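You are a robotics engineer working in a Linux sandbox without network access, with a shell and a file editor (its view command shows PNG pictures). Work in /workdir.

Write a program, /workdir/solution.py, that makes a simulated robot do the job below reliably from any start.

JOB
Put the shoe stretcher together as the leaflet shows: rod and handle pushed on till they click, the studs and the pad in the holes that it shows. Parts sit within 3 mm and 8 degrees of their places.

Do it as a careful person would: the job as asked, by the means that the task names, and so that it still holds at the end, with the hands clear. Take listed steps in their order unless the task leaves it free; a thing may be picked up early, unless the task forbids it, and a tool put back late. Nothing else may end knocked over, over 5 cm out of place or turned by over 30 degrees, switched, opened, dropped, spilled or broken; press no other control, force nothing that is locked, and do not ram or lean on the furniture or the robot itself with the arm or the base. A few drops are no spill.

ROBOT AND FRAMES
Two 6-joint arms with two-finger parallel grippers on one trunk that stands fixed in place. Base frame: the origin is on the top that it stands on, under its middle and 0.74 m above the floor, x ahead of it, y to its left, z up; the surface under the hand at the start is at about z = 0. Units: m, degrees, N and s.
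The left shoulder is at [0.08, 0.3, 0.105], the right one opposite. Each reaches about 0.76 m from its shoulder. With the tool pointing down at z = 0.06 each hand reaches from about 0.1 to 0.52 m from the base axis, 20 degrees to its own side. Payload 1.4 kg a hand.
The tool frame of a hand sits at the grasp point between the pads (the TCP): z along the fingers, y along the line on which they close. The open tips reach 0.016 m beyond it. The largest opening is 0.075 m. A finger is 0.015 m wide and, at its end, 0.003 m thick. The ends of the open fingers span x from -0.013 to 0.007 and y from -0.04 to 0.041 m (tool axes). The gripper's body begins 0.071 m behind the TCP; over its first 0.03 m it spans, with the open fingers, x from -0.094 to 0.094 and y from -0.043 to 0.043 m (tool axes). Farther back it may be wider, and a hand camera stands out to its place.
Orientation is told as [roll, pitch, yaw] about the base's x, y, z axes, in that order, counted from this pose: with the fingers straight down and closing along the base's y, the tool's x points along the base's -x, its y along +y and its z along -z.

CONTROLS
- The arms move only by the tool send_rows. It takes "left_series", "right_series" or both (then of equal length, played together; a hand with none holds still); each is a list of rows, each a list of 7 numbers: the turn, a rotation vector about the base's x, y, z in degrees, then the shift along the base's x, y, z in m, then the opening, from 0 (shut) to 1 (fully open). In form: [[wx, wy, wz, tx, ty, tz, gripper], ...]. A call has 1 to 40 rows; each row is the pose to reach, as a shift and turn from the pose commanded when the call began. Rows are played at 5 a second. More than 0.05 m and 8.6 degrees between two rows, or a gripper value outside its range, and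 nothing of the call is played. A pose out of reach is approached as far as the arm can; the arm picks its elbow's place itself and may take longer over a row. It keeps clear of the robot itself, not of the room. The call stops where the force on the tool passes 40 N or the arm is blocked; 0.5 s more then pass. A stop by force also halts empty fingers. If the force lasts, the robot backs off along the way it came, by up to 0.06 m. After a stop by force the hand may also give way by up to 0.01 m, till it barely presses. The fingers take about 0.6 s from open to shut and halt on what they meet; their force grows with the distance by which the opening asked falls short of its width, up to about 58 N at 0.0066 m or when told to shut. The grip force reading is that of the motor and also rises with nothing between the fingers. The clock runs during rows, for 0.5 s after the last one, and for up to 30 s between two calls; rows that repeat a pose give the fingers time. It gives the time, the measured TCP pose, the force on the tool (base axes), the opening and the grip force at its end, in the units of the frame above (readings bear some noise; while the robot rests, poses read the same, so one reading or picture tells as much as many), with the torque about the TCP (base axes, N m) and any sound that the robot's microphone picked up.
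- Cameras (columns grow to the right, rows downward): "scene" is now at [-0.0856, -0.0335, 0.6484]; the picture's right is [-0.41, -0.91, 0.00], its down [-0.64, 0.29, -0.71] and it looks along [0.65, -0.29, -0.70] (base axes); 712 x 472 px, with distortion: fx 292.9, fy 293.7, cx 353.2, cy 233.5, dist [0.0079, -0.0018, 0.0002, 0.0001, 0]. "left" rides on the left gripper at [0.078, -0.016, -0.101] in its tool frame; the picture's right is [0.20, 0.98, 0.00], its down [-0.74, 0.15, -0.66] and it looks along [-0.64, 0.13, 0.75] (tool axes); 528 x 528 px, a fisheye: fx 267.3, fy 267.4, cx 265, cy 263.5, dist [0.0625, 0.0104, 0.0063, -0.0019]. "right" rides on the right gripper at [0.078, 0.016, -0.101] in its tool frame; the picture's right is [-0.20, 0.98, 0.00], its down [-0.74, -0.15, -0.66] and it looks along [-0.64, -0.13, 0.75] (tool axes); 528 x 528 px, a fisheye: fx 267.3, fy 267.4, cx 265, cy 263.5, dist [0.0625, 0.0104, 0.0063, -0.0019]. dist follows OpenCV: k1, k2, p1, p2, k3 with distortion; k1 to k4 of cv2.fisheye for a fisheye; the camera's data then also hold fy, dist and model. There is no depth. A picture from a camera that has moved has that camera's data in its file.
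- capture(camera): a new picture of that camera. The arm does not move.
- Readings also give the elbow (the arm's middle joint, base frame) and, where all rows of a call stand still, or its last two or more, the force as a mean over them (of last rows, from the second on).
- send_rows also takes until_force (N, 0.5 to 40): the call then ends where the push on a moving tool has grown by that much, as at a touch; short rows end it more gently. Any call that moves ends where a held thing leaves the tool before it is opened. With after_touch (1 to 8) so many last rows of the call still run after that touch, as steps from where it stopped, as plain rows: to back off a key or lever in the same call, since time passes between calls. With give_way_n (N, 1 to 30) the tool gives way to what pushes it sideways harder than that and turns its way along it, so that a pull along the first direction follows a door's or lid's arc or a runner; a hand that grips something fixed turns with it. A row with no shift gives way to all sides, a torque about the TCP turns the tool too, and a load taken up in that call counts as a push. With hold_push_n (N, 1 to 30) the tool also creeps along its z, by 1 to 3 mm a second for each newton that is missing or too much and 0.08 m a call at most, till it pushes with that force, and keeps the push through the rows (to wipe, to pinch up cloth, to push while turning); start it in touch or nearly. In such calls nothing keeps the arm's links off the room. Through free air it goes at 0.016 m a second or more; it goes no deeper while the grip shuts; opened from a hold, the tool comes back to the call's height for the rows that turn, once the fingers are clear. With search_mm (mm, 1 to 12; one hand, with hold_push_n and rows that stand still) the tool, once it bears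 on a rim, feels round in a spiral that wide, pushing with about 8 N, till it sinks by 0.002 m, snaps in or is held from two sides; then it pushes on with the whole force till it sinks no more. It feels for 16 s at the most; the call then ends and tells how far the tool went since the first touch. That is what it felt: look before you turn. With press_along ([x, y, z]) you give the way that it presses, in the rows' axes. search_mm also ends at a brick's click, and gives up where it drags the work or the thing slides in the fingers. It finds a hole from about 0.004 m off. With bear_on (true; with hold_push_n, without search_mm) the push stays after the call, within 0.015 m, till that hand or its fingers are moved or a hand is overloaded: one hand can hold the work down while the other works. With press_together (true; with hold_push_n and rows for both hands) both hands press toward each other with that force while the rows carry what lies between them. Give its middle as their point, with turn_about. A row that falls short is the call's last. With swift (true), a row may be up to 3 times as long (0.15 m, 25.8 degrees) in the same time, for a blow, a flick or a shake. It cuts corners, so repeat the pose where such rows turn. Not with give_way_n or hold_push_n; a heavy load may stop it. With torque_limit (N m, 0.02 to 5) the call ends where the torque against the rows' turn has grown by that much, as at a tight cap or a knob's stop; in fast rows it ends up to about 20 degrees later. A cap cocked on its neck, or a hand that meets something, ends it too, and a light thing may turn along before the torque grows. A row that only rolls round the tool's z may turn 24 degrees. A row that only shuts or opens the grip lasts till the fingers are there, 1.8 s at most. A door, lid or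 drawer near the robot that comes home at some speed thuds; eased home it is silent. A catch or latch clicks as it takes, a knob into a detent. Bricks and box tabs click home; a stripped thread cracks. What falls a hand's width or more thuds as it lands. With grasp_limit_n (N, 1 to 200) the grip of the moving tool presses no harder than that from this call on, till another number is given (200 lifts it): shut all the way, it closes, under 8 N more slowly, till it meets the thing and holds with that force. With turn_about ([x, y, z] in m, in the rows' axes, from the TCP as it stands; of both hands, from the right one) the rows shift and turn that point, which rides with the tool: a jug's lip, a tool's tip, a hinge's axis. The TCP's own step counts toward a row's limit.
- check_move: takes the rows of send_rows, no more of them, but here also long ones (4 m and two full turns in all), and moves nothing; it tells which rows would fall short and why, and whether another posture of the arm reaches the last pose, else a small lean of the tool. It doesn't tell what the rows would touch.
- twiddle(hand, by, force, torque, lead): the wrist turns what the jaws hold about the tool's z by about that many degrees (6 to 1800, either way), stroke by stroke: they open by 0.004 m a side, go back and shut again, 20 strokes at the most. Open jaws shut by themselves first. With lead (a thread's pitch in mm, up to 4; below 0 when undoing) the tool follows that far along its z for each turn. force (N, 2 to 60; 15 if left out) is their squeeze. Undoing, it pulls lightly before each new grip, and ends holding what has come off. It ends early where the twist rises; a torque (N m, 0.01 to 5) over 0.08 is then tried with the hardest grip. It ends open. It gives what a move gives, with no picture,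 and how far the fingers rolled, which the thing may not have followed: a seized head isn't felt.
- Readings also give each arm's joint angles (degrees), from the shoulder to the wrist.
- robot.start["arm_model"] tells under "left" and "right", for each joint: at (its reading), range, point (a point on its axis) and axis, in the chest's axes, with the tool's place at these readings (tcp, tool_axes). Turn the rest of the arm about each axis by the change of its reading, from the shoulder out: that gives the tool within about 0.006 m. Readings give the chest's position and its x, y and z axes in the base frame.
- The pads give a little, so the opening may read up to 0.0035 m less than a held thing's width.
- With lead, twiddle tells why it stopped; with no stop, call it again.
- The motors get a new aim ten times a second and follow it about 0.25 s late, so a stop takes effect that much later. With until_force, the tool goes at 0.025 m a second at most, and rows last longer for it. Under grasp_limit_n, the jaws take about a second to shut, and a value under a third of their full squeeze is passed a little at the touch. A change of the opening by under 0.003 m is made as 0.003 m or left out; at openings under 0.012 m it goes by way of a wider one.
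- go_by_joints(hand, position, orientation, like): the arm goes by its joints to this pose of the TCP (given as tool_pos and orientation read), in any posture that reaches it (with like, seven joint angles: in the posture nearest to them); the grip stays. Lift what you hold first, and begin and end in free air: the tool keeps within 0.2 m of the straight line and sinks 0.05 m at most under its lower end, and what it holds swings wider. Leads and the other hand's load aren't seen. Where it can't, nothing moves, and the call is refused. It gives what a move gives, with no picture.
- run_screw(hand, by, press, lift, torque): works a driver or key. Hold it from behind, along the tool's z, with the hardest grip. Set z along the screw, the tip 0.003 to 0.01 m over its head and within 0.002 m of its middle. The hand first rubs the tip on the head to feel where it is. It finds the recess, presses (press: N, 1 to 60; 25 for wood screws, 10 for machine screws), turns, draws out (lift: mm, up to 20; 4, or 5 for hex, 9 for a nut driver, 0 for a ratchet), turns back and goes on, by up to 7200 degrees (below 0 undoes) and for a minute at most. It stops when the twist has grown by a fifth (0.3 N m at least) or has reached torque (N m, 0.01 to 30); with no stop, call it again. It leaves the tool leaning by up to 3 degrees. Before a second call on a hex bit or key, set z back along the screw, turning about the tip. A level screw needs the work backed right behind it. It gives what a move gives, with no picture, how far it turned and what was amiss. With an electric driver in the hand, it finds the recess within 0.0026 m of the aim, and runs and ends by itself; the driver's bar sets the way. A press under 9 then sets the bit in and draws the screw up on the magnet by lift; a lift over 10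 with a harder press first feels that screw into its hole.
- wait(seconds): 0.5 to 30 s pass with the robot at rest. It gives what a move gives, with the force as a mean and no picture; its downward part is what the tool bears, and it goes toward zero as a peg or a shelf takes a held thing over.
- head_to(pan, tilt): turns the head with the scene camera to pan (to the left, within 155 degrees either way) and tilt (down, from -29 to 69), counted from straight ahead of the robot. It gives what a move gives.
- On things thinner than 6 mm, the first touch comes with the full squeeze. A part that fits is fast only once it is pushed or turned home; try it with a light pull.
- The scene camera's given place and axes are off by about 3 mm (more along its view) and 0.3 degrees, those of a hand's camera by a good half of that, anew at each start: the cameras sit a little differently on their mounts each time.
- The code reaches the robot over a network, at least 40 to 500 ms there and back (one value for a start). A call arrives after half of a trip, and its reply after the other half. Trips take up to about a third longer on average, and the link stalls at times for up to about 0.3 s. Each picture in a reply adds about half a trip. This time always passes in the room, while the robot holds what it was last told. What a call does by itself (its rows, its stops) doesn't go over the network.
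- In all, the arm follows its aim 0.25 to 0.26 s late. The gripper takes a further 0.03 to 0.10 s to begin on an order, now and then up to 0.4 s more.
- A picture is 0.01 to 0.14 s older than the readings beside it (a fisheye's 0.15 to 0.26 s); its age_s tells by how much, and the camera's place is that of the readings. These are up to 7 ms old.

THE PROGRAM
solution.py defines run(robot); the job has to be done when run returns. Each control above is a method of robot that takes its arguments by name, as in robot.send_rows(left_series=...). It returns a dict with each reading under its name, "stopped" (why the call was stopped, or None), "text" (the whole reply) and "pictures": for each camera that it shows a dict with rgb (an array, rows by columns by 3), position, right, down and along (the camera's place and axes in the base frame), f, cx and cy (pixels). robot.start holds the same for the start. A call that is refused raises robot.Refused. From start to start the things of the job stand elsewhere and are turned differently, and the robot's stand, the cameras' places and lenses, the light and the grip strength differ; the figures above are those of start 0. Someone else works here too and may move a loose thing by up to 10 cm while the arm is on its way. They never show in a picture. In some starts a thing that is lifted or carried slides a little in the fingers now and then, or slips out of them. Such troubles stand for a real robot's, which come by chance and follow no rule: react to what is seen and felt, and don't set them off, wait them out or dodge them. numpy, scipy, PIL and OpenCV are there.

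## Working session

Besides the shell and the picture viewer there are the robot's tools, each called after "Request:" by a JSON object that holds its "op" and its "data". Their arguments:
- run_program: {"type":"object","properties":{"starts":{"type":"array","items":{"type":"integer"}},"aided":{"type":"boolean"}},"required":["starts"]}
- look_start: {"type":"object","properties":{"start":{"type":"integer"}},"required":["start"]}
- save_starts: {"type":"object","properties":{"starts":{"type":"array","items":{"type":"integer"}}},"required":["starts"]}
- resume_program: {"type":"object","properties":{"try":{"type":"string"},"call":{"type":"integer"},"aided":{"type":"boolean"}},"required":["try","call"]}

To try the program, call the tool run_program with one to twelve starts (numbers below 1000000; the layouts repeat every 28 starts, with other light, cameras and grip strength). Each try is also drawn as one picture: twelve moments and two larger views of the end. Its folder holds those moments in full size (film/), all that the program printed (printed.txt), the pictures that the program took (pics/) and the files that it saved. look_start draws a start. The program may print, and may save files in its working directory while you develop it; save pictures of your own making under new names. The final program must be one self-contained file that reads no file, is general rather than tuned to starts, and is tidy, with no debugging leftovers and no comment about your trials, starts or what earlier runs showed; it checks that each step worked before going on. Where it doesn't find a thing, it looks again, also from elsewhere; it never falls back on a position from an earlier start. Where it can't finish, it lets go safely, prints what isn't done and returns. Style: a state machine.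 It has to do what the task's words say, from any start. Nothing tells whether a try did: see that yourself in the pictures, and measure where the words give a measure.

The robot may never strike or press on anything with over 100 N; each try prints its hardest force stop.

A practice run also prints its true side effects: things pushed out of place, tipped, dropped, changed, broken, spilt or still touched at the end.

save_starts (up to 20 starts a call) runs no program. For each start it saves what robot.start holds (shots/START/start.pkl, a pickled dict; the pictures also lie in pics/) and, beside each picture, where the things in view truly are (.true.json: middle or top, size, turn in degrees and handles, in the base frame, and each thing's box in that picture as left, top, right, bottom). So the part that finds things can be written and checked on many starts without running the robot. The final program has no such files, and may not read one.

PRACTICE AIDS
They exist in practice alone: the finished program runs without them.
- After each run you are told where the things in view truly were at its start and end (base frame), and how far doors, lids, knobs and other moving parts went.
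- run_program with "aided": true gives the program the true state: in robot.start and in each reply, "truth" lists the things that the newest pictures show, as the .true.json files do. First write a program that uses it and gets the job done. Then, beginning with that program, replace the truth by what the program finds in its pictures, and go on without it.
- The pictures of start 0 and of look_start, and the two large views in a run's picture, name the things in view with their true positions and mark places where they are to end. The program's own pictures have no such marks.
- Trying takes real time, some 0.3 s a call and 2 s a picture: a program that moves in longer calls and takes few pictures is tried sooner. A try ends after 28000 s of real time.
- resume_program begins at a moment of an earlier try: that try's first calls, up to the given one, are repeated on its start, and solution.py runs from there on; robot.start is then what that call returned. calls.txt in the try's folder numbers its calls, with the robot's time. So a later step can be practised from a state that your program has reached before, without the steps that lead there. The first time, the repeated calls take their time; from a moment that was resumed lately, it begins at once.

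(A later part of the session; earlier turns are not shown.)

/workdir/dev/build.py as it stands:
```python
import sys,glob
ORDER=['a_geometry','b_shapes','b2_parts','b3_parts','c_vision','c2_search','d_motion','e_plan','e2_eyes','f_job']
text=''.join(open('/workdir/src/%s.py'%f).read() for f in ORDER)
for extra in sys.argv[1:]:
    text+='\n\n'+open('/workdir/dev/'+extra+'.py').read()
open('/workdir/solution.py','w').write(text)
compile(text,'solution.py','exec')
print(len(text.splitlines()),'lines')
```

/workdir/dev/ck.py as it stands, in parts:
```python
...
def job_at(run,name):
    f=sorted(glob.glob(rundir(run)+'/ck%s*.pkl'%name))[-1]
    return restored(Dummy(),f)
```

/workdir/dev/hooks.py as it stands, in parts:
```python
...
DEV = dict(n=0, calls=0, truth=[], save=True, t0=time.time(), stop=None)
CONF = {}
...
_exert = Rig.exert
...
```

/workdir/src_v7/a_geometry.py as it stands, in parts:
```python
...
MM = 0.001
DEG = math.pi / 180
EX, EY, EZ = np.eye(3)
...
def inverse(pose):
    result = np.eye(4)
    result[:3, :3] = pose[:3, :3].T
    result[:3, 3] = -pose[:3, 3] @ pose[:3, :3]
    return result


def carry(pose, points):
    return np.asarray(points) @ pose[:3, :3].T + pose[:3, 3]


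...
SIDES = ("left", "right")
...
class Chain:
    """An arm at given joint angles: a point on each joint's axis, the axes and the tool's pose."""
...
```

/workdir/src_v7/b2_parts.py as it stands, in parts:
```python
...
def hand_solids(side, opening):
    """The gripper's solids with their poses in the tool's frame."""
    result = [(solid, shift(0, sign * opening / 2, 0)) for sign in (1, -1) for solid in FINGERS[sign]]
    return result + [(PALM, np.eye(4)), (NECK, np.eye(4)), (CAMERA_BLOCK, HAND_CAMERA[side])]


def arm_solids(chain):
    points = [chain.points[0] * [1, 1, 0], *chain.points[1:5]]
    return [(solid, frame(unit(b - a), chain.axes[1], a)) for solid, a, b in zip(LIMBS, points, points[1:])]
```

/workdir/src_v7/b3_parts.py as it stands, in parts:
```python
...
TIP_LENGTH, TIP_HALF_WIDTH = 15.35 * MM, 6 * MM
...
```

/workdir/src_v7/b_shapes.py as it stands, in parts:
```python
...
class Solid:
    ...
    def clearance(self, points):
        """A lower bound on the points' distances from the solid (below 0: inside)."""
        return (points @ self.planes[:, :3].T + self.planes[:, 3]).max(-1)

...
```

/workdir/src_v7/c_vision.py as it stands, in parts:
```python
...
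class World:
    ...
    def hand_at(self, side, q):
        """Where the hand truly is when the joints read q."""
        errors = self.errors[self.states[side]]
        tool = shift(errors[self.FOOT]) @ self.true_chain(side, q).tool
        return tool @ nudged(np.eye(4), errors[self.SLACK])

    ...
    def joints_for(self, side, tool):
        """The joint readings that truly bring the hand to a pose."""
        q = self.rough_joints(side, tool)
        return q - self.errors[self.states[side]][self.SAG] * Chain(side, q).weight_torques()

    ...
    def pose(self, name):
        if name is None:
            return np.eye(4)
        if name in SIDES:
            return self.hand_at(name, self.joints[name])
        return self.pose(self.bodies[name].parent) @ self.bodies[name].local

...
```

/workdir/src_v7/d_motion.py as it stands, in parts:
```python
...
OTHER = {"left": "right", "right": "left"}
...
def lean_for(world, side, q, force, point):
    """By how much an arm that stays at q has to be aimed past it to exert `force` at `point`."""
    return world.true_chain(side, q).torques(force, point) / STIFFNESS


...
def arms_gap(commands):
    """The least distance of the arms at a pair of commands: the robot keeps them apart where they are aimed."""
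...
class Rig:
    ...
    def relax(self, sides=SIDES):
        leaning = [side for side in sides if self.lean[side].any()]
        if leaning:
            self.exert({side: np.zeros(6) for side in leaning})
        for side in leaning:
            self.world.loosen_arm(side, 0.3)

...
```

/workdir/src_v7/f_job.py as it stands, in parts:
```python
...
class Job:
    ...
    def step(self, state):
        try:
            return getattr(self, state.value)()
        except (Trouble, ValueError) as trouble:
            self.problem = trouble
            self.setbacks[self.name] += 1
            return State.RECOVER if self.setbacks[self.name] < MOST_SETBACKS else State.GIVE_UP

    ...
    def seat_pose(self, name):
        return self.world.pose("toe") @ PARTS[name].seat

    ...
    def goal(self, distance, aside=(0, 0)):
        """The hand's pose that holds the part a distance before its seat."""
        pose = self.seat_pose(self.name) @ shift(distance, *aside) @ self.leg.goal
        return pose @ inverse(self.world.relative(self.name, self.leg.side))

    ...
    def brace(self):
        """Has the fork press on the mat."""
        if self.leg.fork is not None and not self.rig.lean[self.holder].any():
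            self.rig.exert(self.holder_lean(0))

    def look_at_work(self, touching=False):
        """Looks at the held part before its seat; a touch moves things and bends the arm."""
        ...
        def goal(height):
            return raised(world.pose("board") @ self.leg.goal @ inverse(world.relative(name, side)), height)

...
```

```bash
cd /workdir && cat src/b3_parts.py | sed -n 1,95p; cat > dev/t81.py <<'E'
import glob,re,sys
rows=[]
for d in sorted(glob.glob('/workdir/runs/0[23][0-9]_start*')):
    try: L=open(d+'/printed.txt').read().splitlines()
    except: continue
    out={}
    i=0
    while i<len(L):
        m=re.match(r'SEAT (rod|handle)',L[i])
        if m:
            j=i+1;n=0;snap=False;why='';F=0
            while j<len(L) and not re.match(r'[A-Z_]+ ',L[j]):
                l=L[j]
                if l.strip().startswith('exert') and l.count('deg')==2 and ' 0deg' not in l[:16]:
                    n+=1;deg=re.findall(r'(\d+)deg',l)[0];F=re.findall(r'F \[ *([-\d.]+)',l)[0]
                if 'heard' in l: snap=True
                if 'other arm' in l: why='X'
                if 'blocked' in l: why='B'
                j+=1
            if n: out.setdefault(m.group(1),[]).append('%d%s%s(%s°,%s)'%(3+3*n,'*' if snap else '-',why,deg,F))
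            i=j
        else: i+=1
    if out: print(d.split('/')[-1],*['%s %s'%(k,' '.join(v)) for k,v in out.items()])
E
python3 dev/t81.py | tail -62
```

```text
# ---------------------------------------------------------------- how the parts are held and where they belong

TIP_LENGTH, TIP_HALF_WIDTH = 15.35 * MM, 6 * MM


class Grip:
    """A way to hold a part: the tool's pose in the part's frame and the point midway between the pads.

    mounts: the part can be put on with it. excess: how much wider the part is for a hand that comes askew.
    """

    def __init__(self, cost, tool, point, width, mounts, excess=0.0):
        self.cost, self.tool, self.point, self.width, self.mounts, self.excess = cost, tool, point, width, mounts, excess

    def opening(self, play):
        return min(self.width + self.excess + play, MAX_OPENING)


def pinches(cost, point, width, depths, pitches, base=FINGERS_DOWN, mounts=True, pitch_cost=0.0, excess=0):
    """Grips that close along the y of `base` on a point (mm), with the fingertips a depth (mm) past it.

    The hand is pitched about that line, with its camera on either side; the mouth's side is better.
    """
    point = np.array(point) * MM
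    return [Grip(cost + 1.2 * flip + 0.5 * rank + pitch_cost * pitch ** 2,
                 shift(point) @ base @ turn(pitch * EY) @ turn(flip * math.pi * EZ) @ shift(0, 0, depth * MM - TIP_LENGTH),
                 point, width * MM, mounts, excess * MM)
            for pitch in np.array(pitches) * DEG for flip in (0, 1) for rank, depth in enumerate(depths)]


def spins(degrees):
    return [turn(angle * DEG * EX) for angle in range(0, 360, degrees)]


def lying(name, attitude, key=0):
    """A thing in an attitude with its lowest point at height 0 and its solid number `key` over the origin."""
    lowest = min(carry(attitude, solid.corners)[:, 2].min() for solid in SHAPES[name] if solid.opaque)
    return shift(*-carry(attitude, SHAPES[name][key].centre)[:2], -lowest) @ attitude


class Part:
    """All that is known of a part beforehand.

    seat: its pose at home in the toe block's frame. entry: how far (mm) it is engaged there.
    twins: turns that leave it looking the same. rests: how it may lie on a level top, the usual way
    first. push: the force that seats it, or the most that is tried if it clicks. above: how much
    higher (mm) it is lined up, to keep it off the mat.
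    """

    def __init__(self, name, seat, entry, grips, twins, rests, push, clicks=False, above=0, key=0):
        self.seat, self.entry, self.grips, self.twins = seat, entry * MM, grips, twins
        self.rests, self.key = [lying(name, attitude, key) for attitude in rests], key
        self.push, self.clicks, self.above = push, clicks, above * MM
        self.on_rod = abs(seat[0, 0]) > 0.5


def button(name, hole, width, head, slope):
    base = inverse(UP) @ FINGERS_DOWN
    grips = pinches(0, (head, 0, 0), width, [1.7], range(-60, 61, 10), base, pitch_cost=4)
    grips += pinches(1, (head, 0, 0), width, [1.7], range(70, 291, 20), base, mounts=False)
    return Part(name, shift(np.array(HOLES[hole]) * MM + 1.2 * MM * EZ) @ UP, 12, grips, spins(15),
                [turn(-slope * DEG * EY), turn(90 * DEG * EY)], 15)


def heel_grips():
    around, above = range(-180, 180, 10), range(-70, 71, 5)
    grips = [grip for cost, x in ((0, 20), (0.2, 10), (0.2, 30)) for grip in pinches(cost, (x, 0, 2), 52, [4], around)]
    grips += pinches(0.3, (20, 0, 13), 52, [4], above)
    grips += pinches(0.5, (27.2, 0, 11), 54.5, [4], sorted({*around, *above}), turn(90 * DEG * EZ) @ FINGERS_DOWN, False)
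    for yaw in (-20, 20, 70, 110):
        grips += pinches(3, (24, 0, 12), 52, [4], above, turn(yaw * DEG * EZ) @ FINGERS_DOWN, False, excess=9)
    return grips


PARTS = {
    "rod": Part("rod", shift(-0.0206, 0, 0), 20.6,
                [grip for cost, x in ((0, 80), (0.3, 65), (0.6, 50), (1.5, 100))
                 for grip in pinches(cost, (x, 0, 0), 8, [6, 2.5], range(-50, 51, 10))],
                spins(15), [turn(1.86 * DEG * EY)], 34, clicks=True, key=1),
    "spacer": Part("spacer", shift(0.0059, 0, 0), 116.5, pinches(0, (19.75, 0, 0), 23.6, [5], range(-60, 61, 10)),
                   spins(15), [np.eye(4), UP], 6),
    "heel": Part("heel", shift(0.046, 0, 0), 76.4, heel_grips(), spins(360),
                 spins(90) + [UP], 8, above=4),
    "handle": Part("handle", shift(0.1032, 0, 0), 19.2,
                   pinches(0, (25.75, 0, 0), 53.6, [6, 3], range(-60, 61, 5)),
                   spins(180), [np.eye(4)], 34, clicks=True),
    "stud1": button("stud1", 0, 16, 3.7, 24), "stud2": button("stud2", 3, 16, 3.7, 24),
    "stud3": button("stud3", 4, 16, 3.7, 24), "pad": button("pad", 6, 27.4, 4.2, 41),
}
ON_RACK = {"rod": shift(-0.086, -0.009, 0.0237), "spacer": shift(0.115, -0.009, 0.0262),
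           "handle": shift(0.222, 0.015, 0.0252), "pad": shift(-0.2353, 0.03, 0.0237) @ UP,
           "stud1": shift(-0.1644, -0.03, 0.0237) @ UP, "stud2": shift(-0.2124, -0.03, 0.0237) @ UP,
           "stud3": shift(-0.2604, -0.03, 0.0237) @ UP}
020_start6 rod 24*(17°,15.6)
021_start6 handle 24*(17°,17.7)
023_start13 rod 15*(14°,14.3)
023_start17 rod 15*(11°,9.2) handle 24*(22°,22.)
023_start22 rod 18*(15°,14.9)
025_start1 rod 27*(21°,22.7) handle 21*(20°,18.5)
025_start13 rod 15*(13°,13.8) handle 18*(16°,15.8)
025_start20 rod 21*B(20°,17.2)
025_start25 rod 9-X(9°,7.4)
025_start4 rod 6-X(6°,0.8)
025_start7 rod 15-X(13°,12.4) 18-X(13°,12.3)
026_start20 rod 21*(19°,18.5)
026_start25 rod 18*(15°,14.2)
026_start3 rod 21*(16°,14.8) handle 21*(18°,19.4)
026_start4 rod 24*(20°,19.8) handle 18*(22°,17.1)
026_start7 rod 18-X(17°,15.8) 15-B(13°,12.4) 15-B(13°,13.3) 27*(23°,20.9) handle 24*(27°,21.3)
027_start12 rod 18*X(17°,16.6) handle 21*(18°,14.8)
027_start14 rod 18*(16°,15.1) handle 21*(15°,18.3)
027_start20 rod 21*(19°,18.7)
027_start25 rod 18*(15°,15.8)
027_start27 rod 18*(17°,14.)
027_start9 rod 18-B(19°,16.7) 24*(18°,16.) handle 24*(23°,22.1)
028_start300 rod 21*(19°,17.5)
028_start333 rod 24*(20°,21.7)
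028_start363 rod 15*(14°,12.2)
028_start376 rod 24*(21°,21.9)
028_start406 rod 18*(16°,16.8) handle 27*(20°,23.1)
028_start424 rod 18*X(17°,14.8) handle 21*(18°,17.7)
029_start1009 rod 30*(24°,26.7) handle 27*(26°,23.6)
029_start2047 rod 33*(25°,25.5) handle 18*(15°,16.8)
029_start300 rod 21*(20°,18.2) handle 18*(22°,15.7)
029_start333 rod 24*(21°,23.) handle 24-(29°,21.2) 27*(23°,21.5)
029_start363 rod 15*(14°,12.3) handle 24*(20°,21.5)
029_start376 rod 24*(21°,21.7) handle 24-(26°,19.6) 21*(25°,18.5)
029_start406 rod 18*(17°,15.6)
029_start511 rod 15*(13°,12.5)
031_start592 rod 18-X(18°,16.4) 27*(23°,23.1) handle 21*(26°,19.3)
031_start595 rod 18*(17°,16.8) handle 24*(19°,20.9)
031_start597 rod 18-X(20°,16.3) 15-X(15°,11.3) 24*(21°,21.6) handle 24*(26°,22.2)
031_start600 rod 15*(13°,12.8) handle 18*(22°,14.)
031_start602 rod 18*(16°,14.3) handle 24*(18°,20.3)
031_start608 rod 12*(11°,9.9) handle 15*(18°,13.3)
031_start613 rod 21*(18°,19.) handle 18*(21°,17.1)
031_start615 rod 21*(20°,16.7) handle 21-(26°,19.4) 21*X(25°,19.4)
```

```bash
cd /workdir && grep -n "STIFFNESS" src/*.py; sed -n 1,200p src/a_geometry.py | sed -n '95,196p'; cat > dev/t82.py <<'E'
exec(open('/workdir/dev/ck.py').read())
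def parts_gap(commands):
    chains = {side: Chain(side, commands[side]) for side in SIDES}
    out=[]
    N=['tip','root','tip','root','palm','neck','cam','E','F','W']
    for side, chain in chains.items():
        solids = [(solid, chain.tool @ pose) for solid, pose in hand_solids(side, 0.03)] + arm_solids(chain)[1:]
        oc=chains[OTHER[side]]
        others=[(solid, oc.tool @ pose) for solid, pose in hand_solids(OTHER[side], 0.03)] + arm_solids(oc)[1:]
        for i,(s,p) in enumerate(solids):
            for j,(s2,p2) in enumerate(others):
                out.append((s2.clearance(carry(inverse(p2)@p,s.probes)).min()/MM,side[0]+N[i],OTHER[side][0]+N[j]))
    return ' '.join('%.0f:%s-%s'%o for o in sorted(out)[:3])
for run,ck,F in [('31/597','048_SEAT',20),('31/597','072_SEAT',16),('31/592','09*_SEAT',19),('31/615','341_SEAT',23),('31/597','093_SEAT',24)]:
    job,st=job_at(run,ck);w=job.world;side=job.leg.side;h=job.holder
    seat=job.seat_pose(job.name)
    q=w.joints_for(side,job.goal(0));qh=w.joints[h]
    lean=lean_for(w,side,q,-seat[:3,0],seat[:3,3])
    print(run,ck,job.name,side,'lean/N',lean/DEG,'move',((Chain(side,q+F*lean).tool-Chain(side,q).tool)[:3,3]@seat[:3,:3]/MM).round())
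    for share,down in ((0.8,4+.55*F),(0.5,4+.55*F),(0.3,4+.55*F),(0.0,4+.55*F),(0.3,25),(0.3,10)):
        hl=lean_for(w,h,qh,share*F*seat[:3,0]-down*EZ,carry(w.hand_at(h,qh),TIP_LENGTH*EZ))
        print('   ',share,round(down),(hl/DEG).round(),((Chain(h,qh+hl).tool-Chain(h,qh).tool)[:3,3]@seat[:3,:3]/MM).round(),'gap',['%.0f'%(arms_gap({side:q+f*lean,h:qh+hl})/MM) for f in (F,F+5,F+10)],parts_gap({side:q+F*lean,h:qh+hl}))
E
python3 dev/t82.py
```

```text
src/a_geometry.py:115:STIFFNESS = np.array([80.0, 80, 80, 10, 10, 10])  # N m per radian that a joint lies off its aim
src/d_motion.py:128:    return world.true_chain(side, q).torques(force, point) / STIFFNESS
    return np.concatenate([np.broadcast_to(degrees, 3) * DEG, np.broadcast_to(millimetres, 3) * MM])


def heading(vector):
    return math.atan2(vector[1], vector[0])


def angle_between(a, b):
    return math.acos(np.clip(unit(a) @ unit(b), -1, 1))


# ---------------------------------------------------------------- arm kinematics

SIDES = ("left", "right")
SHOULDER = {"left": np.array([0.06, 0.3, 0.105]), "right": np.array([0.06, -0.3, 0.105])}
SHOULDER_OUT, UPPER_ARM, FOREARM, WRIST = 0.02, 0.264, 0.25224, 0.074
ELBOW_STRAIGHT = 13.76 * DEG
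TOOL_OFFSET = np.array([0.044, 0, 0.1663])
JOINT_LOW = np.array([-148, -88, 14, -88, -88, -118]) * DEG
JOINT_HIGH = np.array([148, 118, 175, 88, 88, 118]) * DEG
STIFFNESS = np.array([80.0, 80, 80, 10, 10, 10])  # N m per radian that a joint lies off its aim
FINGERS_DOWN = np.diag([-1.0, 1, -1, 1])
MAX_OPENING = 0.075


class Chain:
    """An arm at given joint angles: a point on each joint's axis, the axes and the tool's pose."""

    def __init__(self, side, q):
        out = np.array([math.cos(q[0]), math.sin(q[0]), 0])
        across = np.array([-out[1], out[0], 0])

        def slope(angle):
            return out * math.sin(angle) + EZ * math.cos(angle)

        pitch = q[1] + q[2] + q[3]
        shoulder = SHOULDER[side] + SHOULDER_OUT * out
        elbow = shoulder + UPPER_ARM * slope(q[1])
        wrist = elbow + FOREARM * slope(q[1] + q[2] - ELBOW_STRAIGHT)
        centre = wrist + WRIST * slope(pitch)
        swing = slope(pitch + math.pi / 2)
        z_axis = slope(pitch) * math.cos(q[4]) - across * math.sin(q[4])
        y_axis = across * math.cos(q[4]) + slope(pitch) * math.sin(q[4])
        cos, sin = math.cos(q[5]), math.sin(q[5])
        self.tool = np.eye(4)
        self.tool[:3, :3] = np.array([swing * cos + y_axis * sin, y_axis * cos - swing * sin, z_axis]).T
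        self.tool[:3, 3] = centre + self.tool[:3, :3] @ TOOL_OFFSET
        self.points = np.array([SHOULDER[side], shoulder, elbow, wrist, centre, centre])
        self.axes = np.array([EZ, across, across, across, swing, z_axis])

    def twists(self):
        return np.vstack([self.axes.T, np.cross(self.points, self.axes).T])

    def torques(self, force, point):
        """The joint torques that exert `force` at `point`."""
        return np.cross(self.axes, point - self.points) @ force

    def weight_torques(self):
        """The torques that the arm's own weight puts on its joints."""
        masses = ((1.5, self.points[1:3].mean(0), 2), (1.0, self.points[2:4].mean(0), 3),
                  (0.9, self.points[4], 4), (0.8, carry(self.tool, [-0.035, 0, -0.1]), 6))
        return sum(self.torques(-9.81 * kg * EZ, at) * (np.arange(6) < n) for kg, at, n in masses)


def solve_joints(side, tools):
    """The joint angles for one tool pose or many, whatever their limits; NaN beyond the arm's length."""
    axes = tools[..., :3, :3]
    x, y, z = np.moveaxis(tools[..., :3, 3] - axes @ TOOL_OFFSET - SHOULDER[side], -1, 0)
    q0 = np.arctan2(y, x)
    cos, sin = np.cos(q0)[..., None], np.sin(q0)[..., None]
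    outward, across = cos * axes[..., 0, :] + sin * axes[..., 1, :], cos * axes[..., 1, :] - sin * axes[..., 0, :]
    pitch = (np.arctan2(outward[..., 2], axes[..., 2, 2]) + 0.5) % (2 * math.pi) - 0.5
    out, up = np.hypot(x, y) - SHOULDER_OUT - WRIST * np.sin(pitch), z - WRIST * np.cos(pitch)
    bend = (out * out + up * up - UPPER_ARM ** 2 - FOREARM ** 2) / (2 * UPPER_ARM * FOREARM)
    bend = np.arccos(np.where(np.abs(bend) <= 1, bend, np.nan))
    q1 = np.arctan2(out, up) - np.arctan2(FOREARM * np.sin(bend), UPPER_ARM + FOREARM * np.cos(bend))
    q2 = bend + ELBOW_STRAIGHT
    return np.stack([q0, q1, q2, pitch - q1 - q2, np.arcsin(np.clip(-across[..., 2], -1, 1)),
                     np.arctan2(across[..., 0], across[..., 1])], axis=-1)


def joint_room(q):
    """How far each joint is from its nearer limit (below 0: beyond it, or out of reach)."""
    return np.nan_to_num(np.minimum(q - JOINT_LOW, JOINT_HIGH - q), nan=-math.pi)


def read_tool(reply, side):
    pose = shift(reply[side + "_tool_pos"])
    pose[:3, :3] = Rotation.from_euler("xyz", reply[side + "_orientation"], degrees=True).as_matrix()
    return pose @ FINGERS_DOWN


def read_joints(reply, side):
    """The joint angles; the tool's pose gives them more finely, except with a stretched elbow."""
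    q = np.delete(np.array(reply[side + "_joint angles"], float), 2) * DEG
    q[4] -= math.pi / 2
    if side == "left":
        q[[0, 4, 5]] *= -1
    fine = solve_joints(side, read_tool(reply, side))
    return fine if np.abs(fine - q).max() < 1.0 * DEG else q


31/597 048_SEAT rod right lean/N [ 0.2  0.   0.2  1.1 -0.7 -0. ] move [-128.  -25.    2.]
    0.8 15 [  1.   4.   0. -10.  -2.   0.] [ 31.  12. -22.] gap ['23', '23', '26'] 18:ltip-rtip 21:rcam-lpalm 23:rcam-lW
    0.5 15 [ 1.  5.  2. -2. -1.  0.] [ -6.  12. -48.] gap ['45', '43', '42'] 33:rroot-lpalm 34:rroot-lpalm 37:rtip-lpalm
    0.3 15 [ 1.  5.  3.  3. -0.  0.] [-32.  14. -62.] gap ['59', '54', '43'] 40:rtip-lpalm 40:rtip-lpalm 52:rroot-lpalm
    0.0 15 [ 0.  5.  4. 10.  1.  0.] [-73.  17. -79.] gap ['74', '61', '41'] 63:lF-rcam 67:rpalm-lroot 67:rpalm-lroot
    0.3 25 [ 1.  9.  5. 10.  1.  0.] [ -86.   26. -108.] gap ['57', '47', '42'] 56:rroot-lroot 56:rroot-lroot 56:rroot-lroot
    0.3 10 [ 1.  3.  1. -1. -0.  0.] [ -8.   8. -35.] gap ['40', '38', '37'] 35:lpalm-rcam 37:rcam-lpalm 38:rroot-lpalm
31/597 072_SEAT rod right lean/N [ 0.2  0.   0.1  1.  -0.8 -0. ] move [-96. -22.   6.]
    0.8 13 [ 1.  4.  1. -7. -2. -0.] [ 20.  10. -24.] gap ['6', '3', '3'] 6:rcam-lW 7:lW-rcam 15:lneck-rcam
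    0.5 13 [ 1.  4.  2. -1. -1.  0.] [-10.  10. -44.] gap ['25', '20', '17'] 23:lW-rcam 25:rcam-lW 28:lpalm-rcam
    0.3 13 [0. 4. 2. 3. 0. 0.] [-30.  11. -56.] gap ['36', '30', '25'] 34:lW-rcam 36:lpalm-rcam 36:rcam-lW
    0.0 13 [0. 5. 3. 9. 1. 0.] [-62.  13. -70.] gap ['49', '43', '32'] 42:lW-rcam 49:lF-rcam 49:rcam-lW
    0.3 25 [ 0.  9.  5. 12.  1.  0.] [ -97.   25. -112.] gap ['40', '28', '24'] 40:rcam-lF 41:lF-rcam 50:lW-rcam
    0.3 10 [ 0.  3.  2.  1. -0.  0.] [-16.   8. -40.] gap ['26', '20', '17'] 24:lW-rcam 25:lpalm-rcam 26:rcam-lW
31/592 09*_SEAT rod right lean/N [ 0.3  0.   0.2  1.  -0.8 -0. ] move [-128.  -12.  -13.]
    0.8 14 [  2.   2.   2.  -4. -10.   0.] [34. 12. -2.] gap ['18', '12', '7'] 8:rcam-lpalm 8:lpalm-rcam 11:ltip-rtip
    0.5 14 [ 1.  2.  2. -2. -4. -0.] [ 14.  16. -12.] gap ['26', '19', '14'] 12:rcam-lpalm 15:lpalm-rcam 21:lneck-rcam
    0.3 14 [ 1.  2.  2.  0. -1. -0.] [ -1.  20. -17.] gap ['30', '24', '18'] 17:rcam-lpalm 19:lpalm-rcam 23:lW-rcam
    0.0 14 [ 0.  2.  3.  3.  5. -0.] [-23.  26. -24.] gap ['37', '30', '24'] 22:rcam-lpalm 26:lpalm-rcam 27:lW-rcam
    0.3 25 [ 1.  4.  4.  2.  3. -0.] [-18.  39. -33.] gap ['38', '32', '26'] 28:rroot-lpalm 30:rroot-lpalm 30:lW-rcam
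    0.3 10 [ 1.  1.  1. -1. -2. -0.] [  6.  12. -10.] gap ['26', '19', '14'] 9:rcam-lpalm 11:lpalm-rcam 18:lneck-rcam
31/615 341_SEAT handle left lean/N [-0.2  0.   0.2  1.2  0.5  0. ] move [-149.   32.  -18.]
    0.8 17 [-5.  4.  2. -5. 13. -0.] [ 68. -26. -23.] gap ['-2', '-15', '-25'] -12:lcam-rneck -9:rneck-lcam -2:lcam-rW
    0.5 17 [-3.  4.  2. -2.  6. -0.] [ 35. -25. -34.] gap ['12', '-1', '-12'] 6:rpalm-lcam 6:lcam-rpalm 6:rneck-lcam
    0.3 17 [-2.  4.  3. -0.  2.  0.] [ 12. -26. -40.] gap ['21', '8', '-3'] 6:rpalm-lcam 6:lcam-rpalm 16:rW-lcam
    0.0 17 [ 0.  5.  3.  2. -5.  0.] [-22. -29. -46.] gap ['34', '21', '10'] 24:lcam-rpalm 25:rpalm-lcam 26:rW-lcam
    0.3 25 [-2.  7.  4.  0. -1.  0.] [ -0. -41. -62.] gap ['23', '8', '-5'] 17:rW-lcam 23:lcam-rW 24:lcam-rF
    0.3 10 [-2.  3.  1. -1.  4. -0.] [ 21. -14. -21.] gap ['19', '6', '-4'] -8:lcam-rpalm -8:rpalm-lcam 6:rneck-lcam
31/597 093_SEAT rod right lean/N [ 0.2  0.   0.2  0.9 -0.8 -0. ] move [-146.  -25.  -40.]
    0.8 17 [  2.   5.   0. -12.  -2.  -0.] [ 39.  12. -21.] gap ['-2', '6', '13'] -2:lroot-rroot -2:rcam-lW -2:rroot-lroot
    0.5 17 [ 1.  6.  2. -3. -1. -0.] [ -5.  13. -54.] gap ['-2', '2', '10'] -2:rcam-lW -2:lW-rcam 12:lneck-rcam
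    0.3 17 [1. 6. 3. 3. 0. 0.] [-36.  14. -71.] gap ['8', '6', '13'] 8:rcam-lW 8:lW-rcam 18:lneck-rcam
    0.0 17 [ 0.  6.  4. 12.  1.  0.] [-86.  18. -89.] gap ['27', '24', '22'] 24:lW-rcam 27:rcam-lW 31:lneck-rcam
    0.3 25 [1. 9. 5. 8. 1. 0.] [ -79.   23. -107.] gap ['31', '27', '20'] 27:lW-rcam 31:rcam-lW 34:lneck-rcam
    0.3 10 [ 1.  3.  1. -2. -1. -0.] [ -1.   7. -30.] gap ['9', '-1', '3'] 3:rcam-lpalm 3:lpalm-rcam 5:lneck-rcam
```

```bash
cd /workdir && for d in 025_start20 026_start7 027_start9; do echo == $d; grep -B3 -A1 'blocked' runs/$d/printed.txt | cut -c1-220 | head -24; done; grep -l blocked runs/0*/printed.txt | tr '\n' ' '
```

```text
== 025_start20
   exert r 14deg [-1.  -0.3 -0.4] F [12.9 -0.8 -0.7] l 11deg [ 0.4 -0.4 -0.1] F [-12.8  -1.4   8.7]
   exert r 17deg [-1.6 -0.3 -0.3] F [17.5  1.9 -1.1] l 13deg [ 0.4 -0.2 -0.4] F [-16.3  -0.9   9.3]
   exert r 20deg [-1.4 -0.3 -0.4] F [17.2 -2.4 -1.3] l 15deg [ 0.5 -0.3 -0.1] F [-19.1   0.1  11.5]
   [67] send_rows !! heard: snap | stopped in row 3 (left hand): the arm was blocked (hand on something outside); the commanded pose is now the measured one
  TROUBLE a move ended early: stopped in row 3 (left hand): the arm was blocked (hand on something outside); the commanded pose is now the measured one
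RECOVER rod [call 67, 225 s, clock 155]
== 026_start7
   exert r 8deg [-2.3 -0.3 -0.7] F [ 4.8 -2.6  0.2] l 3deg [ 0.3 -0.5  0. ] F [-6.4 -0.6  7.2]
   exert r 10deg [-1.5 -0.1 -0.1] F [ 9.8  0.8 -0.1] l 5deg [ 0.5 -0.5  0.3] F [-9.7  1.   7.1]
   exert r 13deg [-1.4  0.1  0. ] F [12.4  0.8  0.8] l 7deg [ 0.4 -0.2 -0.1] F [-12.2   0.9  10.6]
   [118] send_rows !! stopped in row 3 (left hand): the arm was blocked (hand on something outside); the commanded pose is now the measured one
  look 42 [119] r rod 0.36/11 | rod err[4.8 -0.9 1.8] toe err[5. 1.2 0. ] off[3.4 0.9 -1.1] tilt[-1.5 0.7] toe@[-71.3 39.9] -0.4 bias[0. -0.1 -0.2 0.1 -0. -0. ]
--
   exert r 8deg [-1.8  0.1 -0.6] F [9.8 1.1 1.1] l 3deg [ 0.1 -0.5  0.2] F [-7.4  1.4  8.7]
   exert r 10deg [-1.9 -0.2 -0.4] F [9.4 0.1 0.6] l 5deg [ 0.3 -0.2  0.1] F [-9.5  0.8  9.2]
   exert r 13deg [-1.4  0.5  0. ] F [13.3  0.7  0.8] l 7deg [ 0.2 -0.6 -0.2] F [-12.7   1.   12.1]
   [141] send_rows !! stopped in row 3 (left hand): the arm was blocked (hand on something outside); the commanded pose is now the measured one
  look 49 [142] r | rod err[4.4 -1.4 1.7] toe err[5.6 0. 0. ] off[2.2 0.9 -1. ] tilt[-1.3 0.5] toe@[-71.8 40.6] 0.2 bias[-0.1 -0.1 -0.2 -1.6 2.1 0.2]
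== 027_start9
   exert r 13deg [-1.1 -0.   0. ] F [11.7  1.3  0. ] l 5deg [0.4 0.3 0.3] F [-10.1   0.9  10.3]
   exert r 16deg [-1.1 -0.3 -0.1] F [13.6 -1.  -1.4] l 7deg [0.1 0.1 0. ] F [-12.5   0.5  12.1]
   exert r 19deg [-1.1 -0.   0.1] F [16.7  0.2 -0.5] l 9deg [ 0.3  0.1 -0.1] F [-18.    1.6  12. ]
   [72] send_rows !! stopped in row 2 (left hand): the arm was blocked (hand on something outside); the commanded pose is now the measured one
   followed rod [-0.1  1.  -0.7 -1.6 -0.2 -3.4]
runs/017_start6/printed.txt runs/025_start20/printed.txt runs/026_start7/printed.txt runs/027_start20/printed.txt runs/027_start9/printed.txt runs/031_start595/printed.txt 
```

```bash
cd /workdir && cat > dev/CONF_push.py <<'E'
CONF.update(seconds=3200,setbacks=7,misses=7)
def _main(job,state):
    rig,w=job.rig,job.world
    def push(side,part):
        for share,d0,d1 in ((0.5,4,0.55),(0.3,4,0.55),(0.3,6,0.7),(0.1,6,0.7)):
            print('--- share',share,d0,d1)
            seat=job.seat_pose(job.name);h=job.holder
            q0={s:w.joints[s] for s in SIDES};t0={s:w.pose(s) for s in SIDES}
            lean=lean_for(w,side,w.joints[side],-seat[:3,0],seat[:3,3])
            try:
                for F in np.arange(6,34,3):
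                    hl=lean_for(w,h,q0[h],share*F*seat[:3,0]-max(10,d0+d1*F)*EZ,carry(w.hand_at(h,q0[h]),TIP_LENGTH*EZ))
                    if np.abs(F*lean).max()>33*DEG: break
                    _exert(rig,{side:F*lean,h:hl})
                    print('  F',F,*[x for s in (side,h) for x in (s[0],'err %.0f'%(np.abs(rig.command[s]-w.joints[s]).max()/DEG),(w.pose(s)[:3,3]-t0[s][:3,3])@seat[:3,:3]/MM,np.array(DEV['reply'][s+'_ft_force'])@seat[:3,:3])],'gap %.0f'%(arms_gap(rig.command)/MM))
            except Trouble as t: print('  T',t)
            rig.relax();job.brace()
            job.look_at_work(touching=True)
    job.push=push
    job.step(state)
CONF['main']=_main
E
cp dev/CONF_push.py dev/CONF.py; echo /workdir/runs/031_start597/ck048_SEAT.pkl > dev/RESUME; python3 dev/build.py hooks; sed -n 46,50p runs/031_start597/calls.txt | cut -c1-120
```

```text
2661 lines
46 106.2 s capture
47 112.1 s send_rows
48 112.2 s capture
49 116.3 s send_rows
50 116.4 s capture
```

Request:
{"op": "resume_program", "data": {"try": "031_start597", "call": 48, "aided": true}}

```text
start 597: the program crashed; ended at 112 s after 0 calls; force stops 0; side effects: ss board is still touched; ss rod is still touched; picture: runs/032_start597/film.png
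truly, at the start (base frame, m): stretcher toe block middle [0.392, -0.19, 0.031], turned 128.0 degrees; length spacer middle [0.495, -0.484, 0.035], turned -44.0 degrees; stretcher heel block middle [0.687, -0.411, 0.032], turned 152.0 degrees; bunion stud middle [0.198, -0.223, 0.032], turned -44.0 degrees; bunion stud middle [0.232, -0.257, 0.032], turned -44.0 degrees; bunion stud middle [0.266, -0.291, 0.032], turned -44.0 degrees; instep pad middle [0.257, -0.198, 0.032], turned -44.0 degrees; stretcher rod middle [0.387, -0.38, 0.033], turned -134.0 degrees; stretcher handle middle [0.586, -0.54, 0.034], turned 130.0 degrees; parts rack middle [0.404, -0.384, 0.021], turned -44.0 degrees; shoe stretcher project board middle [0.467, -0.319, 0.005], turned -44.0 degrees
truly, at the end (base frame, m): stretcher toe block middle [0.392, -0.19, 0.031], turned -142.0 degrees; length spacer middle [0.495, -0.484, 0.035], turned -44.0 degrees; stretcher heel block middle [0.687, -0.411, 0.032], turned 152.0 degrees; bunion stud middle [0.198, -0.223, 0.032], turned -44.0 degrees; bunion stud middle [0.232, -0.257, 0.032], turned -44.0 degrees; bunion stud middle [0.266, -0.29, 0.032], turned -44.0 degrees; instep pad middle [0.257, -0.198, 0.032], turned -44.0 degrees; stretcher rod middle [0.489, -0.286, 0.034], turned 34.0 degrees; shoe stretcher project board middle [0.467, -0.319, 0.005], turned -44.0 degrees; parts rack middle [0.405, -0.383, 0.021], turned -44.0 degrees; shoe stretcher leaflet middle [0.668, -0.11, 0.133], turned -46.0 degrees
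Traceback (most recent call last):
  File "solution.py", line 2659, in run
    if 'main' in CONF: return CONF['main'](job, state)
                              ~~~~~~~~~~~~^^^^^^^^^^^^
  File "<string>", line 20, in _main
  File "solution.py", line 2620, in step
    checkpoint(self, state)
    ~~~~~~~~~~^^^^^^^^^^^^^
  File "solution.py", line 2639, in checkpoint
    pickle.dump(state, open('ck%03d_%s.pkl' % (DEV['calls'], st.name), 'wb'))
    ~~~~~~~~~~~^^^^^^^^^^^^^^^^^^^^^^^^^^^^^^^^^^^^^^^^^^^^^^^^^^^^^^^^^^^^^^
AttributeError: Can't get local object '_main.<locals>.push'
```

```bash
cd /workdir && sed -i 's/    job.push=push/    Job.push=lambda self,side,part: push(side,part)/' dev/CONF_push.py && cp dev/CONF_push.py dev/CONF.py
```

```text
(no output)
```

Request:
{"op": "resume_program", "data": {"try": "031_start597", "call": 48, "aided": true}}

```text
start 597: the program ran to its end; ended at 186 s after 51 calls; force stops 0; side effects: ss board is still touched; ss rod is still touched; picture: runs/033_start597/film.png
truly, at the start (base frame, m): stretcher toe block middle [0.392, -0.19, 0.031], turned 128.0 degrees; length spacer middle [0.495, -0.484, 0.035], turned -44.0 degrees; stretcher heel block middle [0.687, -0.411, 0.032], turned 152.0 degrees; bunion stud middle [0.198, -0.223, 0.032], turned -44.0 degrees; bunion stud middle [0.232, -0.257, 0.032], turned -44.0 degrees; bunion stud middle [0.266, -0.291, 0.032], turned -44.0 degrees; instep pad middle [0.257, -0.198, 0.032], turned -44.0 degrees; stretcher rod middle [0.387, -0.38, 0.033], turned -134.0 degrees; stretcher handle middle [0.586, -0.54, 0.034], turned 130.0 degrees; parts rack middle [0.404, -0.384, 0.021], turned -44.0 degrees; shoe stretcher project board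 middle [0.467, -0.319, 0.005], turned -44.0 degrees
truly, at the end (base frame, m): stretcher toe block middle [0.387, -0.187, 0.032], turned -35.0 degrees; length spacer middle [0.495, -0.484, 0.035], turned -44.0 degrees; stretcher heel block middle [0.687, -0.41, 0.032], turned 152.0 degrees; bunion stud middle [0.197, -0.223, 0.032], turned -44.0 degrees; bunion stud middle [0.232, -0.257, 0.032], turned -44.0 degrees; bunion stud middle [0.266, -0.29, 0.032], turned -44.0 degrees; instep pad middle [0.257, -0.198, 0.032], turned -44.0 degrees; stretcher rod middle [0.479, -0.275, 0.036], turned 34.0 degrees; shoe stretcher project board middle [0.467, -0.319, 0.005], turned -44.0 degrees; parts rack middle [0.404, -0.383, 0.021], turned -44.0 degrees; shoe stretcher leaflet middle [0.668, -0.11, 0.133], turned -46.0 degrees
 70
  F 18 r err 17 [-10.2  -0.8  -2.3] [14.3  0.3 -1.6] l err 6 [-0.6  0.3 -1.2] [-7.8  0.5 17.1] gap 70
  F 21 r err 20 [-12.1  -0.9  -1.9] [17.9  1.9 -1.1] l err 7 [-1.   0.4 -1.6] [-9.   0.9 20.4] gap 67
  F 24 r err 23 [-14.6  -1.5  -2.3] [21.3  0.8 -0.6] l err 8 [-2.   0.2 -1.8] [-10.3  -0.   22.3] gap 53
  F 27 r err 25 [-19.6  -3.3  -1.5] [21.8 -0.6 -0.9] l err 8 [-6.1  0.3 -5.5] [-11.5   0.   24.8] gap 42
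  F 30 r err 27 [-25.5  -3.6  -1.8] [24.1  0.4 -1.2] l err 9 [-10.9   0.3  -7.2] [-11.8  -0.3  27.9] gap 37
   [82] send_rows !! stopped in row 17 (left hand): the held thing left the tool; the commanded pose is now the measured one
   exert l 0deg [16.9  0.  15.5] F [-2.8  1.3  0.5] r 0deg [26.9  3.8  2.5] F [ 1.1  0.2 -0. ]
   exert l 7deg [-4.  -0.  -8.1] F [-0.2 -1.2 10. ]
  look 25 [85] r rod 0.94/79 | rod err[2.8 -1.2 -2.1] toe err[2.8 -1.3 -1. ] off[-0.3 -0.3 1. ] tilt[-0.2 -0.9] toe@[-72.8 39.3] 0.6 bias[0. -0.4 -0.2 -0.3 -0.2 0.1]
--- share 0.1 6 0.7
  F 6 r err 5 [-4.6  0.7 -0.5] [ 4.8  1.2 -0.9] l err 5 [ 0.2  0.1 -0.1] [-2.2 -0.9 11. ] gap 80
  F 9 r err 8 [-6.1  0.3 -1. ] [ 5.8 -0.3 -0.8] l err 5 [-0.1 -0.1 -0.5] [-1.7 -0.4 12.1] gap 79
  F 12 r err 11 [-7.3 -0.1 -1. ] [ 8.9  0.7 -1.3] l err 7 [-0.6 -0.3 -0.9] [-1.6  0.4 14.1] gap 78
  F 15 r err 14 [-9.5 -0.6 -1.4] [11.2 -0.1 -1.3] l err 7 [-1.8 -0.4 -1.6] [-4.4  0.3 17.2] gap 78
  F 18 r err 16 [-14.1  -1.5  -1.8] [14.4  0.7 -0. ] l err 7 [-5.4 -0.2 -1.8] [-5.2  0.4 20. ] gap 78
  F 21 r err 19 [-18.3  -2.   -1.9] [16.8  0.5 -1. ] l err 8 [-8.6 -0.4 -2.5] [-6.8 -0.6 22.2] gap 64
  F 24 r err 21 [-23.7  -2.1  -1.4] [17.4 -0.5 -2.5] l err 8 [-14.3   0.1  -5.8] [-7.   0.1 23.8] gap 49
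  F 27 r err 22 [-35.3  -5.1  -2. ] [20.   0.5 -0.8] l err 9 [-25.    0.2  -9.4] [-8.1  1.  27.5] gap 47
  F 30 r err 25 [-41.   -5.7  -1.8] [21.8 -0.7 -0.4] l err 10 [-29.7   0.3  -9.7] [-9.2 -0.2 30.6] gap 49
   [95] send_rows !! stopped in row 16 (left hand): the held thing left the tool; the commanded pose is now the measured one
   exert l 0deg [32.  -0.5 14.8] F [-0.8 -0.3  0.8] r 0deg [40.8  5.8  2.6] F [-2.  -2.9 -1.3]
   exert l 7deg [-2.7 -0.2 -5.1] F [-3.9  0.9  9.8]
  look 26 [98] r rod 0.91/80 | rod err[2.1 -1.8 -2.2] toe err[3.1 -1.5 -1. ] off[-0.6 -0.4 2. ] tilt[-0.3 -1. ] toe@[-72.6 39.3] 0.8 bias[0. -0.4 -0.2 -0.3 -0.2 0.1]
  look 27 [99] r rod 0.91/80 | rod err[2.2 -1.9 -2.1] toe err[3.1 -1.6 -1. ] off[-0.5 -0.4 2. ] tilt[-0.4 -0.9] toe@[-72.6 39.3] 0.9 bias[0. -0.4 -0.2 -0.3 -0.2 0.1]
```

```bash
cd /workdir && cut -c1-200 runs/033_start597/printed.txt
```

```text
SEAT rod [call 48, 1 s, clock 0]
  look 22 [50] r rod 0.95/82 | rod err[2.7 -0.4 -1.8] toe err[1.9 -1.5 -0. ] off[1.9 -0.1 -1.1] tilt[-0.4 0.2] toe@[-68.8 39.4] 0.4 bias[0. -0.4 -0.2 -0.3 -0.2 0.1]
--- share 0.5 4 0.55
  F 6 r err 5 [-7.4 -0.6 -0.5] [ 4.2  0.8 -2. ] l err 3 [0.9 1.2 0.2] [-4.4  1.   7.4] gap 69
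  F 9 r err 8 [-8.7 -0.7 -0.8] [ 8.2  1.  -0.9] l err 3 [1.3 1.4 0.4] [-6.1  1.1  7.9] gap 55
  F 12 r err 11 [-9.7 -0.7 -0.6] [11.1  0.4 -1.9] l err 3 [1.7 1.5 0.9] [-7.4  1.5  7.8] gap 46
  F 15 r err 14 [-11.7  -1.3  -0.5] [12.4  0.4 -1. ] l err 4 [1.6 1.4 0.6] [-8.1 -0.6 11.6] gap 43
   [55] send_rows !! right hand out of reach, approached as far as the arm can: row 2 (row 2: the arm would meet the other arm; short by 0.007 m and 1.0 degrees)
  T the arms are in each other's way
   [56] send_rows !! stopped in row 11 (left hand): the held thing left the tool; the commanded pose is now the measured one
   exert l 0deg [ 0.5 -0.9  2.6] F [-5.3  2.3 -1.5] r 0deg [10.   1.7  0.2] F [ 0.1 -0.3 -1.2]
   exert l 7deg [-2.5 -0.6 -2.8] F [ 0.8 -0.4  9.8]
  look 23 [59] r rod 0.96/84 | rod err[2.9 -0.6 -2.3] toe err[2.1 -1.7 -0. ] off[3.4 -0.1 -0.9] tilt[-0. -0.3] toe@[-72.1 39.7] 0.2 bias[0. -0.4 -0.2 -0.3 -0.2 0.1]
--- share 0.3 4 0.55
  F 6 r err 5 [-5.2 -1.5 -0.9] [ 4.5  0.2 -1.7] l err 3 [0.7 0.1 0.3] [-3.9  0.8  9.9] gap 74
  F 9 r err 8 [-6.9 -1.4 -0.8] [ 6.6 -0.5 -2.1] l err 3 [0.9 0.5 0.5] [-3.5 -0.2 10.2] gap 63
  F 12 r err 11 [-8.3 -1.2 -0.8] [10.7  0.  -1. ] l err 3 [0.9 0.5 0.5] [-3.8 -0.1 10.5] gap 56
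  F 15 r err 14 [-11.2  -1.8  -1.4] [13.4  0.7  0.4] l err 4 [-0.3  0.6  0.1] [-4.5 -1.1 12.5] gap 55
  F 18 r err 17 [-14.2  -2.7  -1.4] [16.1  1.5 -1.3] l err 5 [-2.1  0.7 -0.3] [-7.6  0.9 15.2] gap 55
  F 21 r err 19 [-18.   -3.2  -2.5] [17.8  0.3 -1.2] l err 5 [-4.7  0.4 -0.5] [-8.5  0.6 16.8] gap 55
   [66] send_rows !! heard: snap
  F 24 r err 22 [-23.4  -3.5  -2.1] [18.2 -0.7 -0.3] l err 6 [-7.8  0.1 -0.8] [-10.9   1.1  19.9] gap 56
  F 27 r err 24 [-27.7  -3.8  -2. ] [21.5 -0.   0.1] l err 7 [-11.3   0.3  -1. ] [-13.2  -0.9  21. ] gap 47
  F 30 r err 27 [-32.9  -4.7  -1.9] [23.2  0.2 -1.5] l err 7 [-15.    0.1  -1. ] [-13.5  -0.7  23.6] gap 36
   [69] send_rows !! stopped in row 17 (left hand): the held thing left the tool; the commanded pose is now the measured one
   exert l 0deg [14.3 -1.   6.4] F [-2.   0.2  0.1] r 0deg [27.3  3.4  2.2] F [-2.3 -2.1 -1.1]
   exert l 7deg [-3.2 -0.2 -5.5] F [-3.  -0.7  8.9]
  look 24 [72] r rod 0.95/81 | rod err[3. -1.4 -2. ] toe err[2.9 -1.1 -0. ] off[-0.1 -0.4 1. ] tilt[-0.1 -1.6] toe@[-74.1 39.3] 0.4 bias[0. -0.4 -0.2 -0.3 -0.2 0.1]
--- share 0.3 6 0.7
  F 6 r err 5 [-4.8  0.4 -0.9] [ 3.6  1.8 -1.2] l err 4 [0.5 0.2 0.2] [-6.5  0.3  9.5] gap 75
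  F 9 r err 8 [-6.   0.2 -1. ] [ 8.   1.5 -0.7] l err 4 [ 0.3  0.3 -0.1] [-5.6  0.3 11.7] gap 72
  F 12 r err 11 [-7.   0.3 -1.1] [10.   0.6 -2. ] l err 5 [ 0.2  0.3 -0.5] [-6.1 -0.  14.3] gap 70
  F 15 r err 14 [-8.1 -0.1 -1.6] [13.   0.7  0.2] l err 6 [-0.1  0.4 -0.8] [-3.3 -0.4 15.8] gap 70
  F 18 r err 17 [-10.2  -0.8  -2.3] [14.3  0.3 -1.6] l err 6 [-0.6  0.3 -1.2] [-7.8  0.5 17.1] gap 70
  F 21 r err 20 [-12.1  -0.9  -1.9] [17.9  1.9 -1.1] l err 7 [-1.   0.4 -1.6] [-9.   0.9 20.4] gap 67
  F 24 r err 23 [-14.6  -1.5  -2.3] [21.3  0.8 -0.6] l err 8 [-2.   0.2 -1.8] [-10.3  -0.   22.3] gap 53
  F 27 r err 25 [-19.6  -3.3  -1.5] [21.8 -0.6 -0.9] l err 8 [-6.1  0.3 -5.5] [-11.5   0.   24.8] gap 42
  F 30 r err 27 [-25.5  -3.6  -1.8] [24.1  0.4 -1.2] l err 9 [-10.9   0.3  -7.2] [-11.8  -0.3  27.9] gap 37
   [82] send_rows !! stopped in row 17 (left hand): the held thing left the tool; the commanded pose is now the measured one
   exert l 0deg [16.9  0.  15.5] F [-2.8  1.3  0.5] r 0deg [26.9  3.8  2.5] F [ 1.1  0.2 -0. ]
   exert l 7deg [-4.  -0.  -8.1] F [-0.2 -1.2 10. ]
  look 25 [85] r rod 0.94/79 | rod err[2.8 -1.2 -2.1] toe err[2.8 -1.3 -1. ] off[-0.3 -0.3 1. ] tilt[-0.2 -0.9] toe@[-72.8 39.3] 0.6 bias[0. -0.4 -0.2 -0.3 -0.2 0.1]
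--- share 0.1 6 0.7
  F 6 r err 5 [-4.6  0.7 -0.5] [ 4.8  1.2 -0.9] l err 5 [ 0.2  0.1 -0.1] [-2.2 -0.9 11. ] gap 80
  F 9 r err 8 [-6.1  0.3 -1. ] [ 5.8 -0.3 -0.8] l err 5 [-0.1 -0.1 -0.5] [-1.7 -0.4 12.1] gap 79
  F 12 r err 11 [-7.3 -0.1 -1. ] [ 8.9  0.7 -1.3] l err 7 [-0.6 -0.3 -0.9] [-1.6  0.4 14.1] gap 78
  F 15 r err 14 [-9.5 -0.6 -1.4] [11.2 -0.1 -1.3] l err 7 [-1.8 -0.4 -1.6] [-4.4  0.3 17.2] gap 78
  F 18 r err 16 [-14.1  -1.5  -1.8] [14.4  0.7 -0. ] l err 7 [-5.4 -0.2 -1.8] [-5.2  0.4 20. ] gap 78
  F 21 r err 19 [-18.3  -2.   -1.9] [16.8  0.5 -1. ] l err 8 [-8.6 -0.4 -2.5] [-6.8 -0.6 22.2] gap 64
  F 24 r err 21 [-23.7  -2.1  -1.4] [17.4 -0.5 -2.5] l err 8 [-14.3   0.1  -5.8] [-7.   0.1 23.8] gap 49
  F 27 r err 22 [-35.3  -5.1  -2. ] [20.   0.5 -0.8] l err 9 [-25.    0.2  -9.4] [-8.1  1.  27.5] gap 47
  F 30 r err 25 [-41.   -5.7  -1.8] [21.8 -0.7 -0.4] l err 10 [-29.7   0.3  -9.7] [-9.2 -0.2 30.6] gap 49
   [95] send_rows !! stopped in row 16 (left hand): the held thing left the tool; the commanded pose is now the measured one
   exert l 0deg [32.  -0.5 14.8] F [-0.8 -0.3  0.8] r 0deg [40.8  5.8  2.6] F [-2.  -2.9 -1.3]
   exert l 7deg [-2.7 -0.2 -5.1] F [-3.9  0.9  9.8]
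  look 26 [98] r rod 0.91/80 | rod err[2.1 -1.8 -2.2] toe err[3.1 -1.5 -1. ] off[-0.6 -0.4 2. ] tilt[-0.3 -1. ] toe@[-72.6 39.3] 0.8 bias[0. -0.4 -0.2 -0.3 -0.2 0.1]
  look 27 [99] r rod 0.91/80 | rod err[2.2 -1.9 -2.1] toe err[3.1 -1.6 -1. ] off[-0.5 -0.4 2. ] tilt[-0.4 -0.9] toe@[-72.6 39.3] 0.9 bias[0. -0.4 -0.2 -0.3 -0.2 0.1]
```

```bash
cd /workdir && python3 - <<'E'
s=open('dev/CONF_push.py').read()
s=s.replace("((0.5,4,0.55),(0.3,4,0.55),(0.3,6,0.7),(0.1,6,0.7))","((0.3,6,0.7),(0.45,6,0.7))").replace("np.arange(6,34,3)","np.arange(6,40,3)").replace(">33*DEG",">42*DEG").replace("max(10,d0+d1*F)","min(25,max(10,d0+d1*F))")
open('dev/CONF_push.py','w').write(s)
E
cp dev/CONF_push.py dev/CONF.py; ls runs/031_start615/ck3*SEAT* runs/031_start592/ck*SEAT* | head -4; echo /workdir/runs/031_start615/ck316_SEAT.pkl > dev/RESUME
```

```text
runs/031_start592/ck090_SEAT.pkl
runs/031_start592/ck115_SEAT.pkl
runs/031_start592/ck204_SEAT.pkl
runs/031_start592/ck285_SEAT.pkl
```

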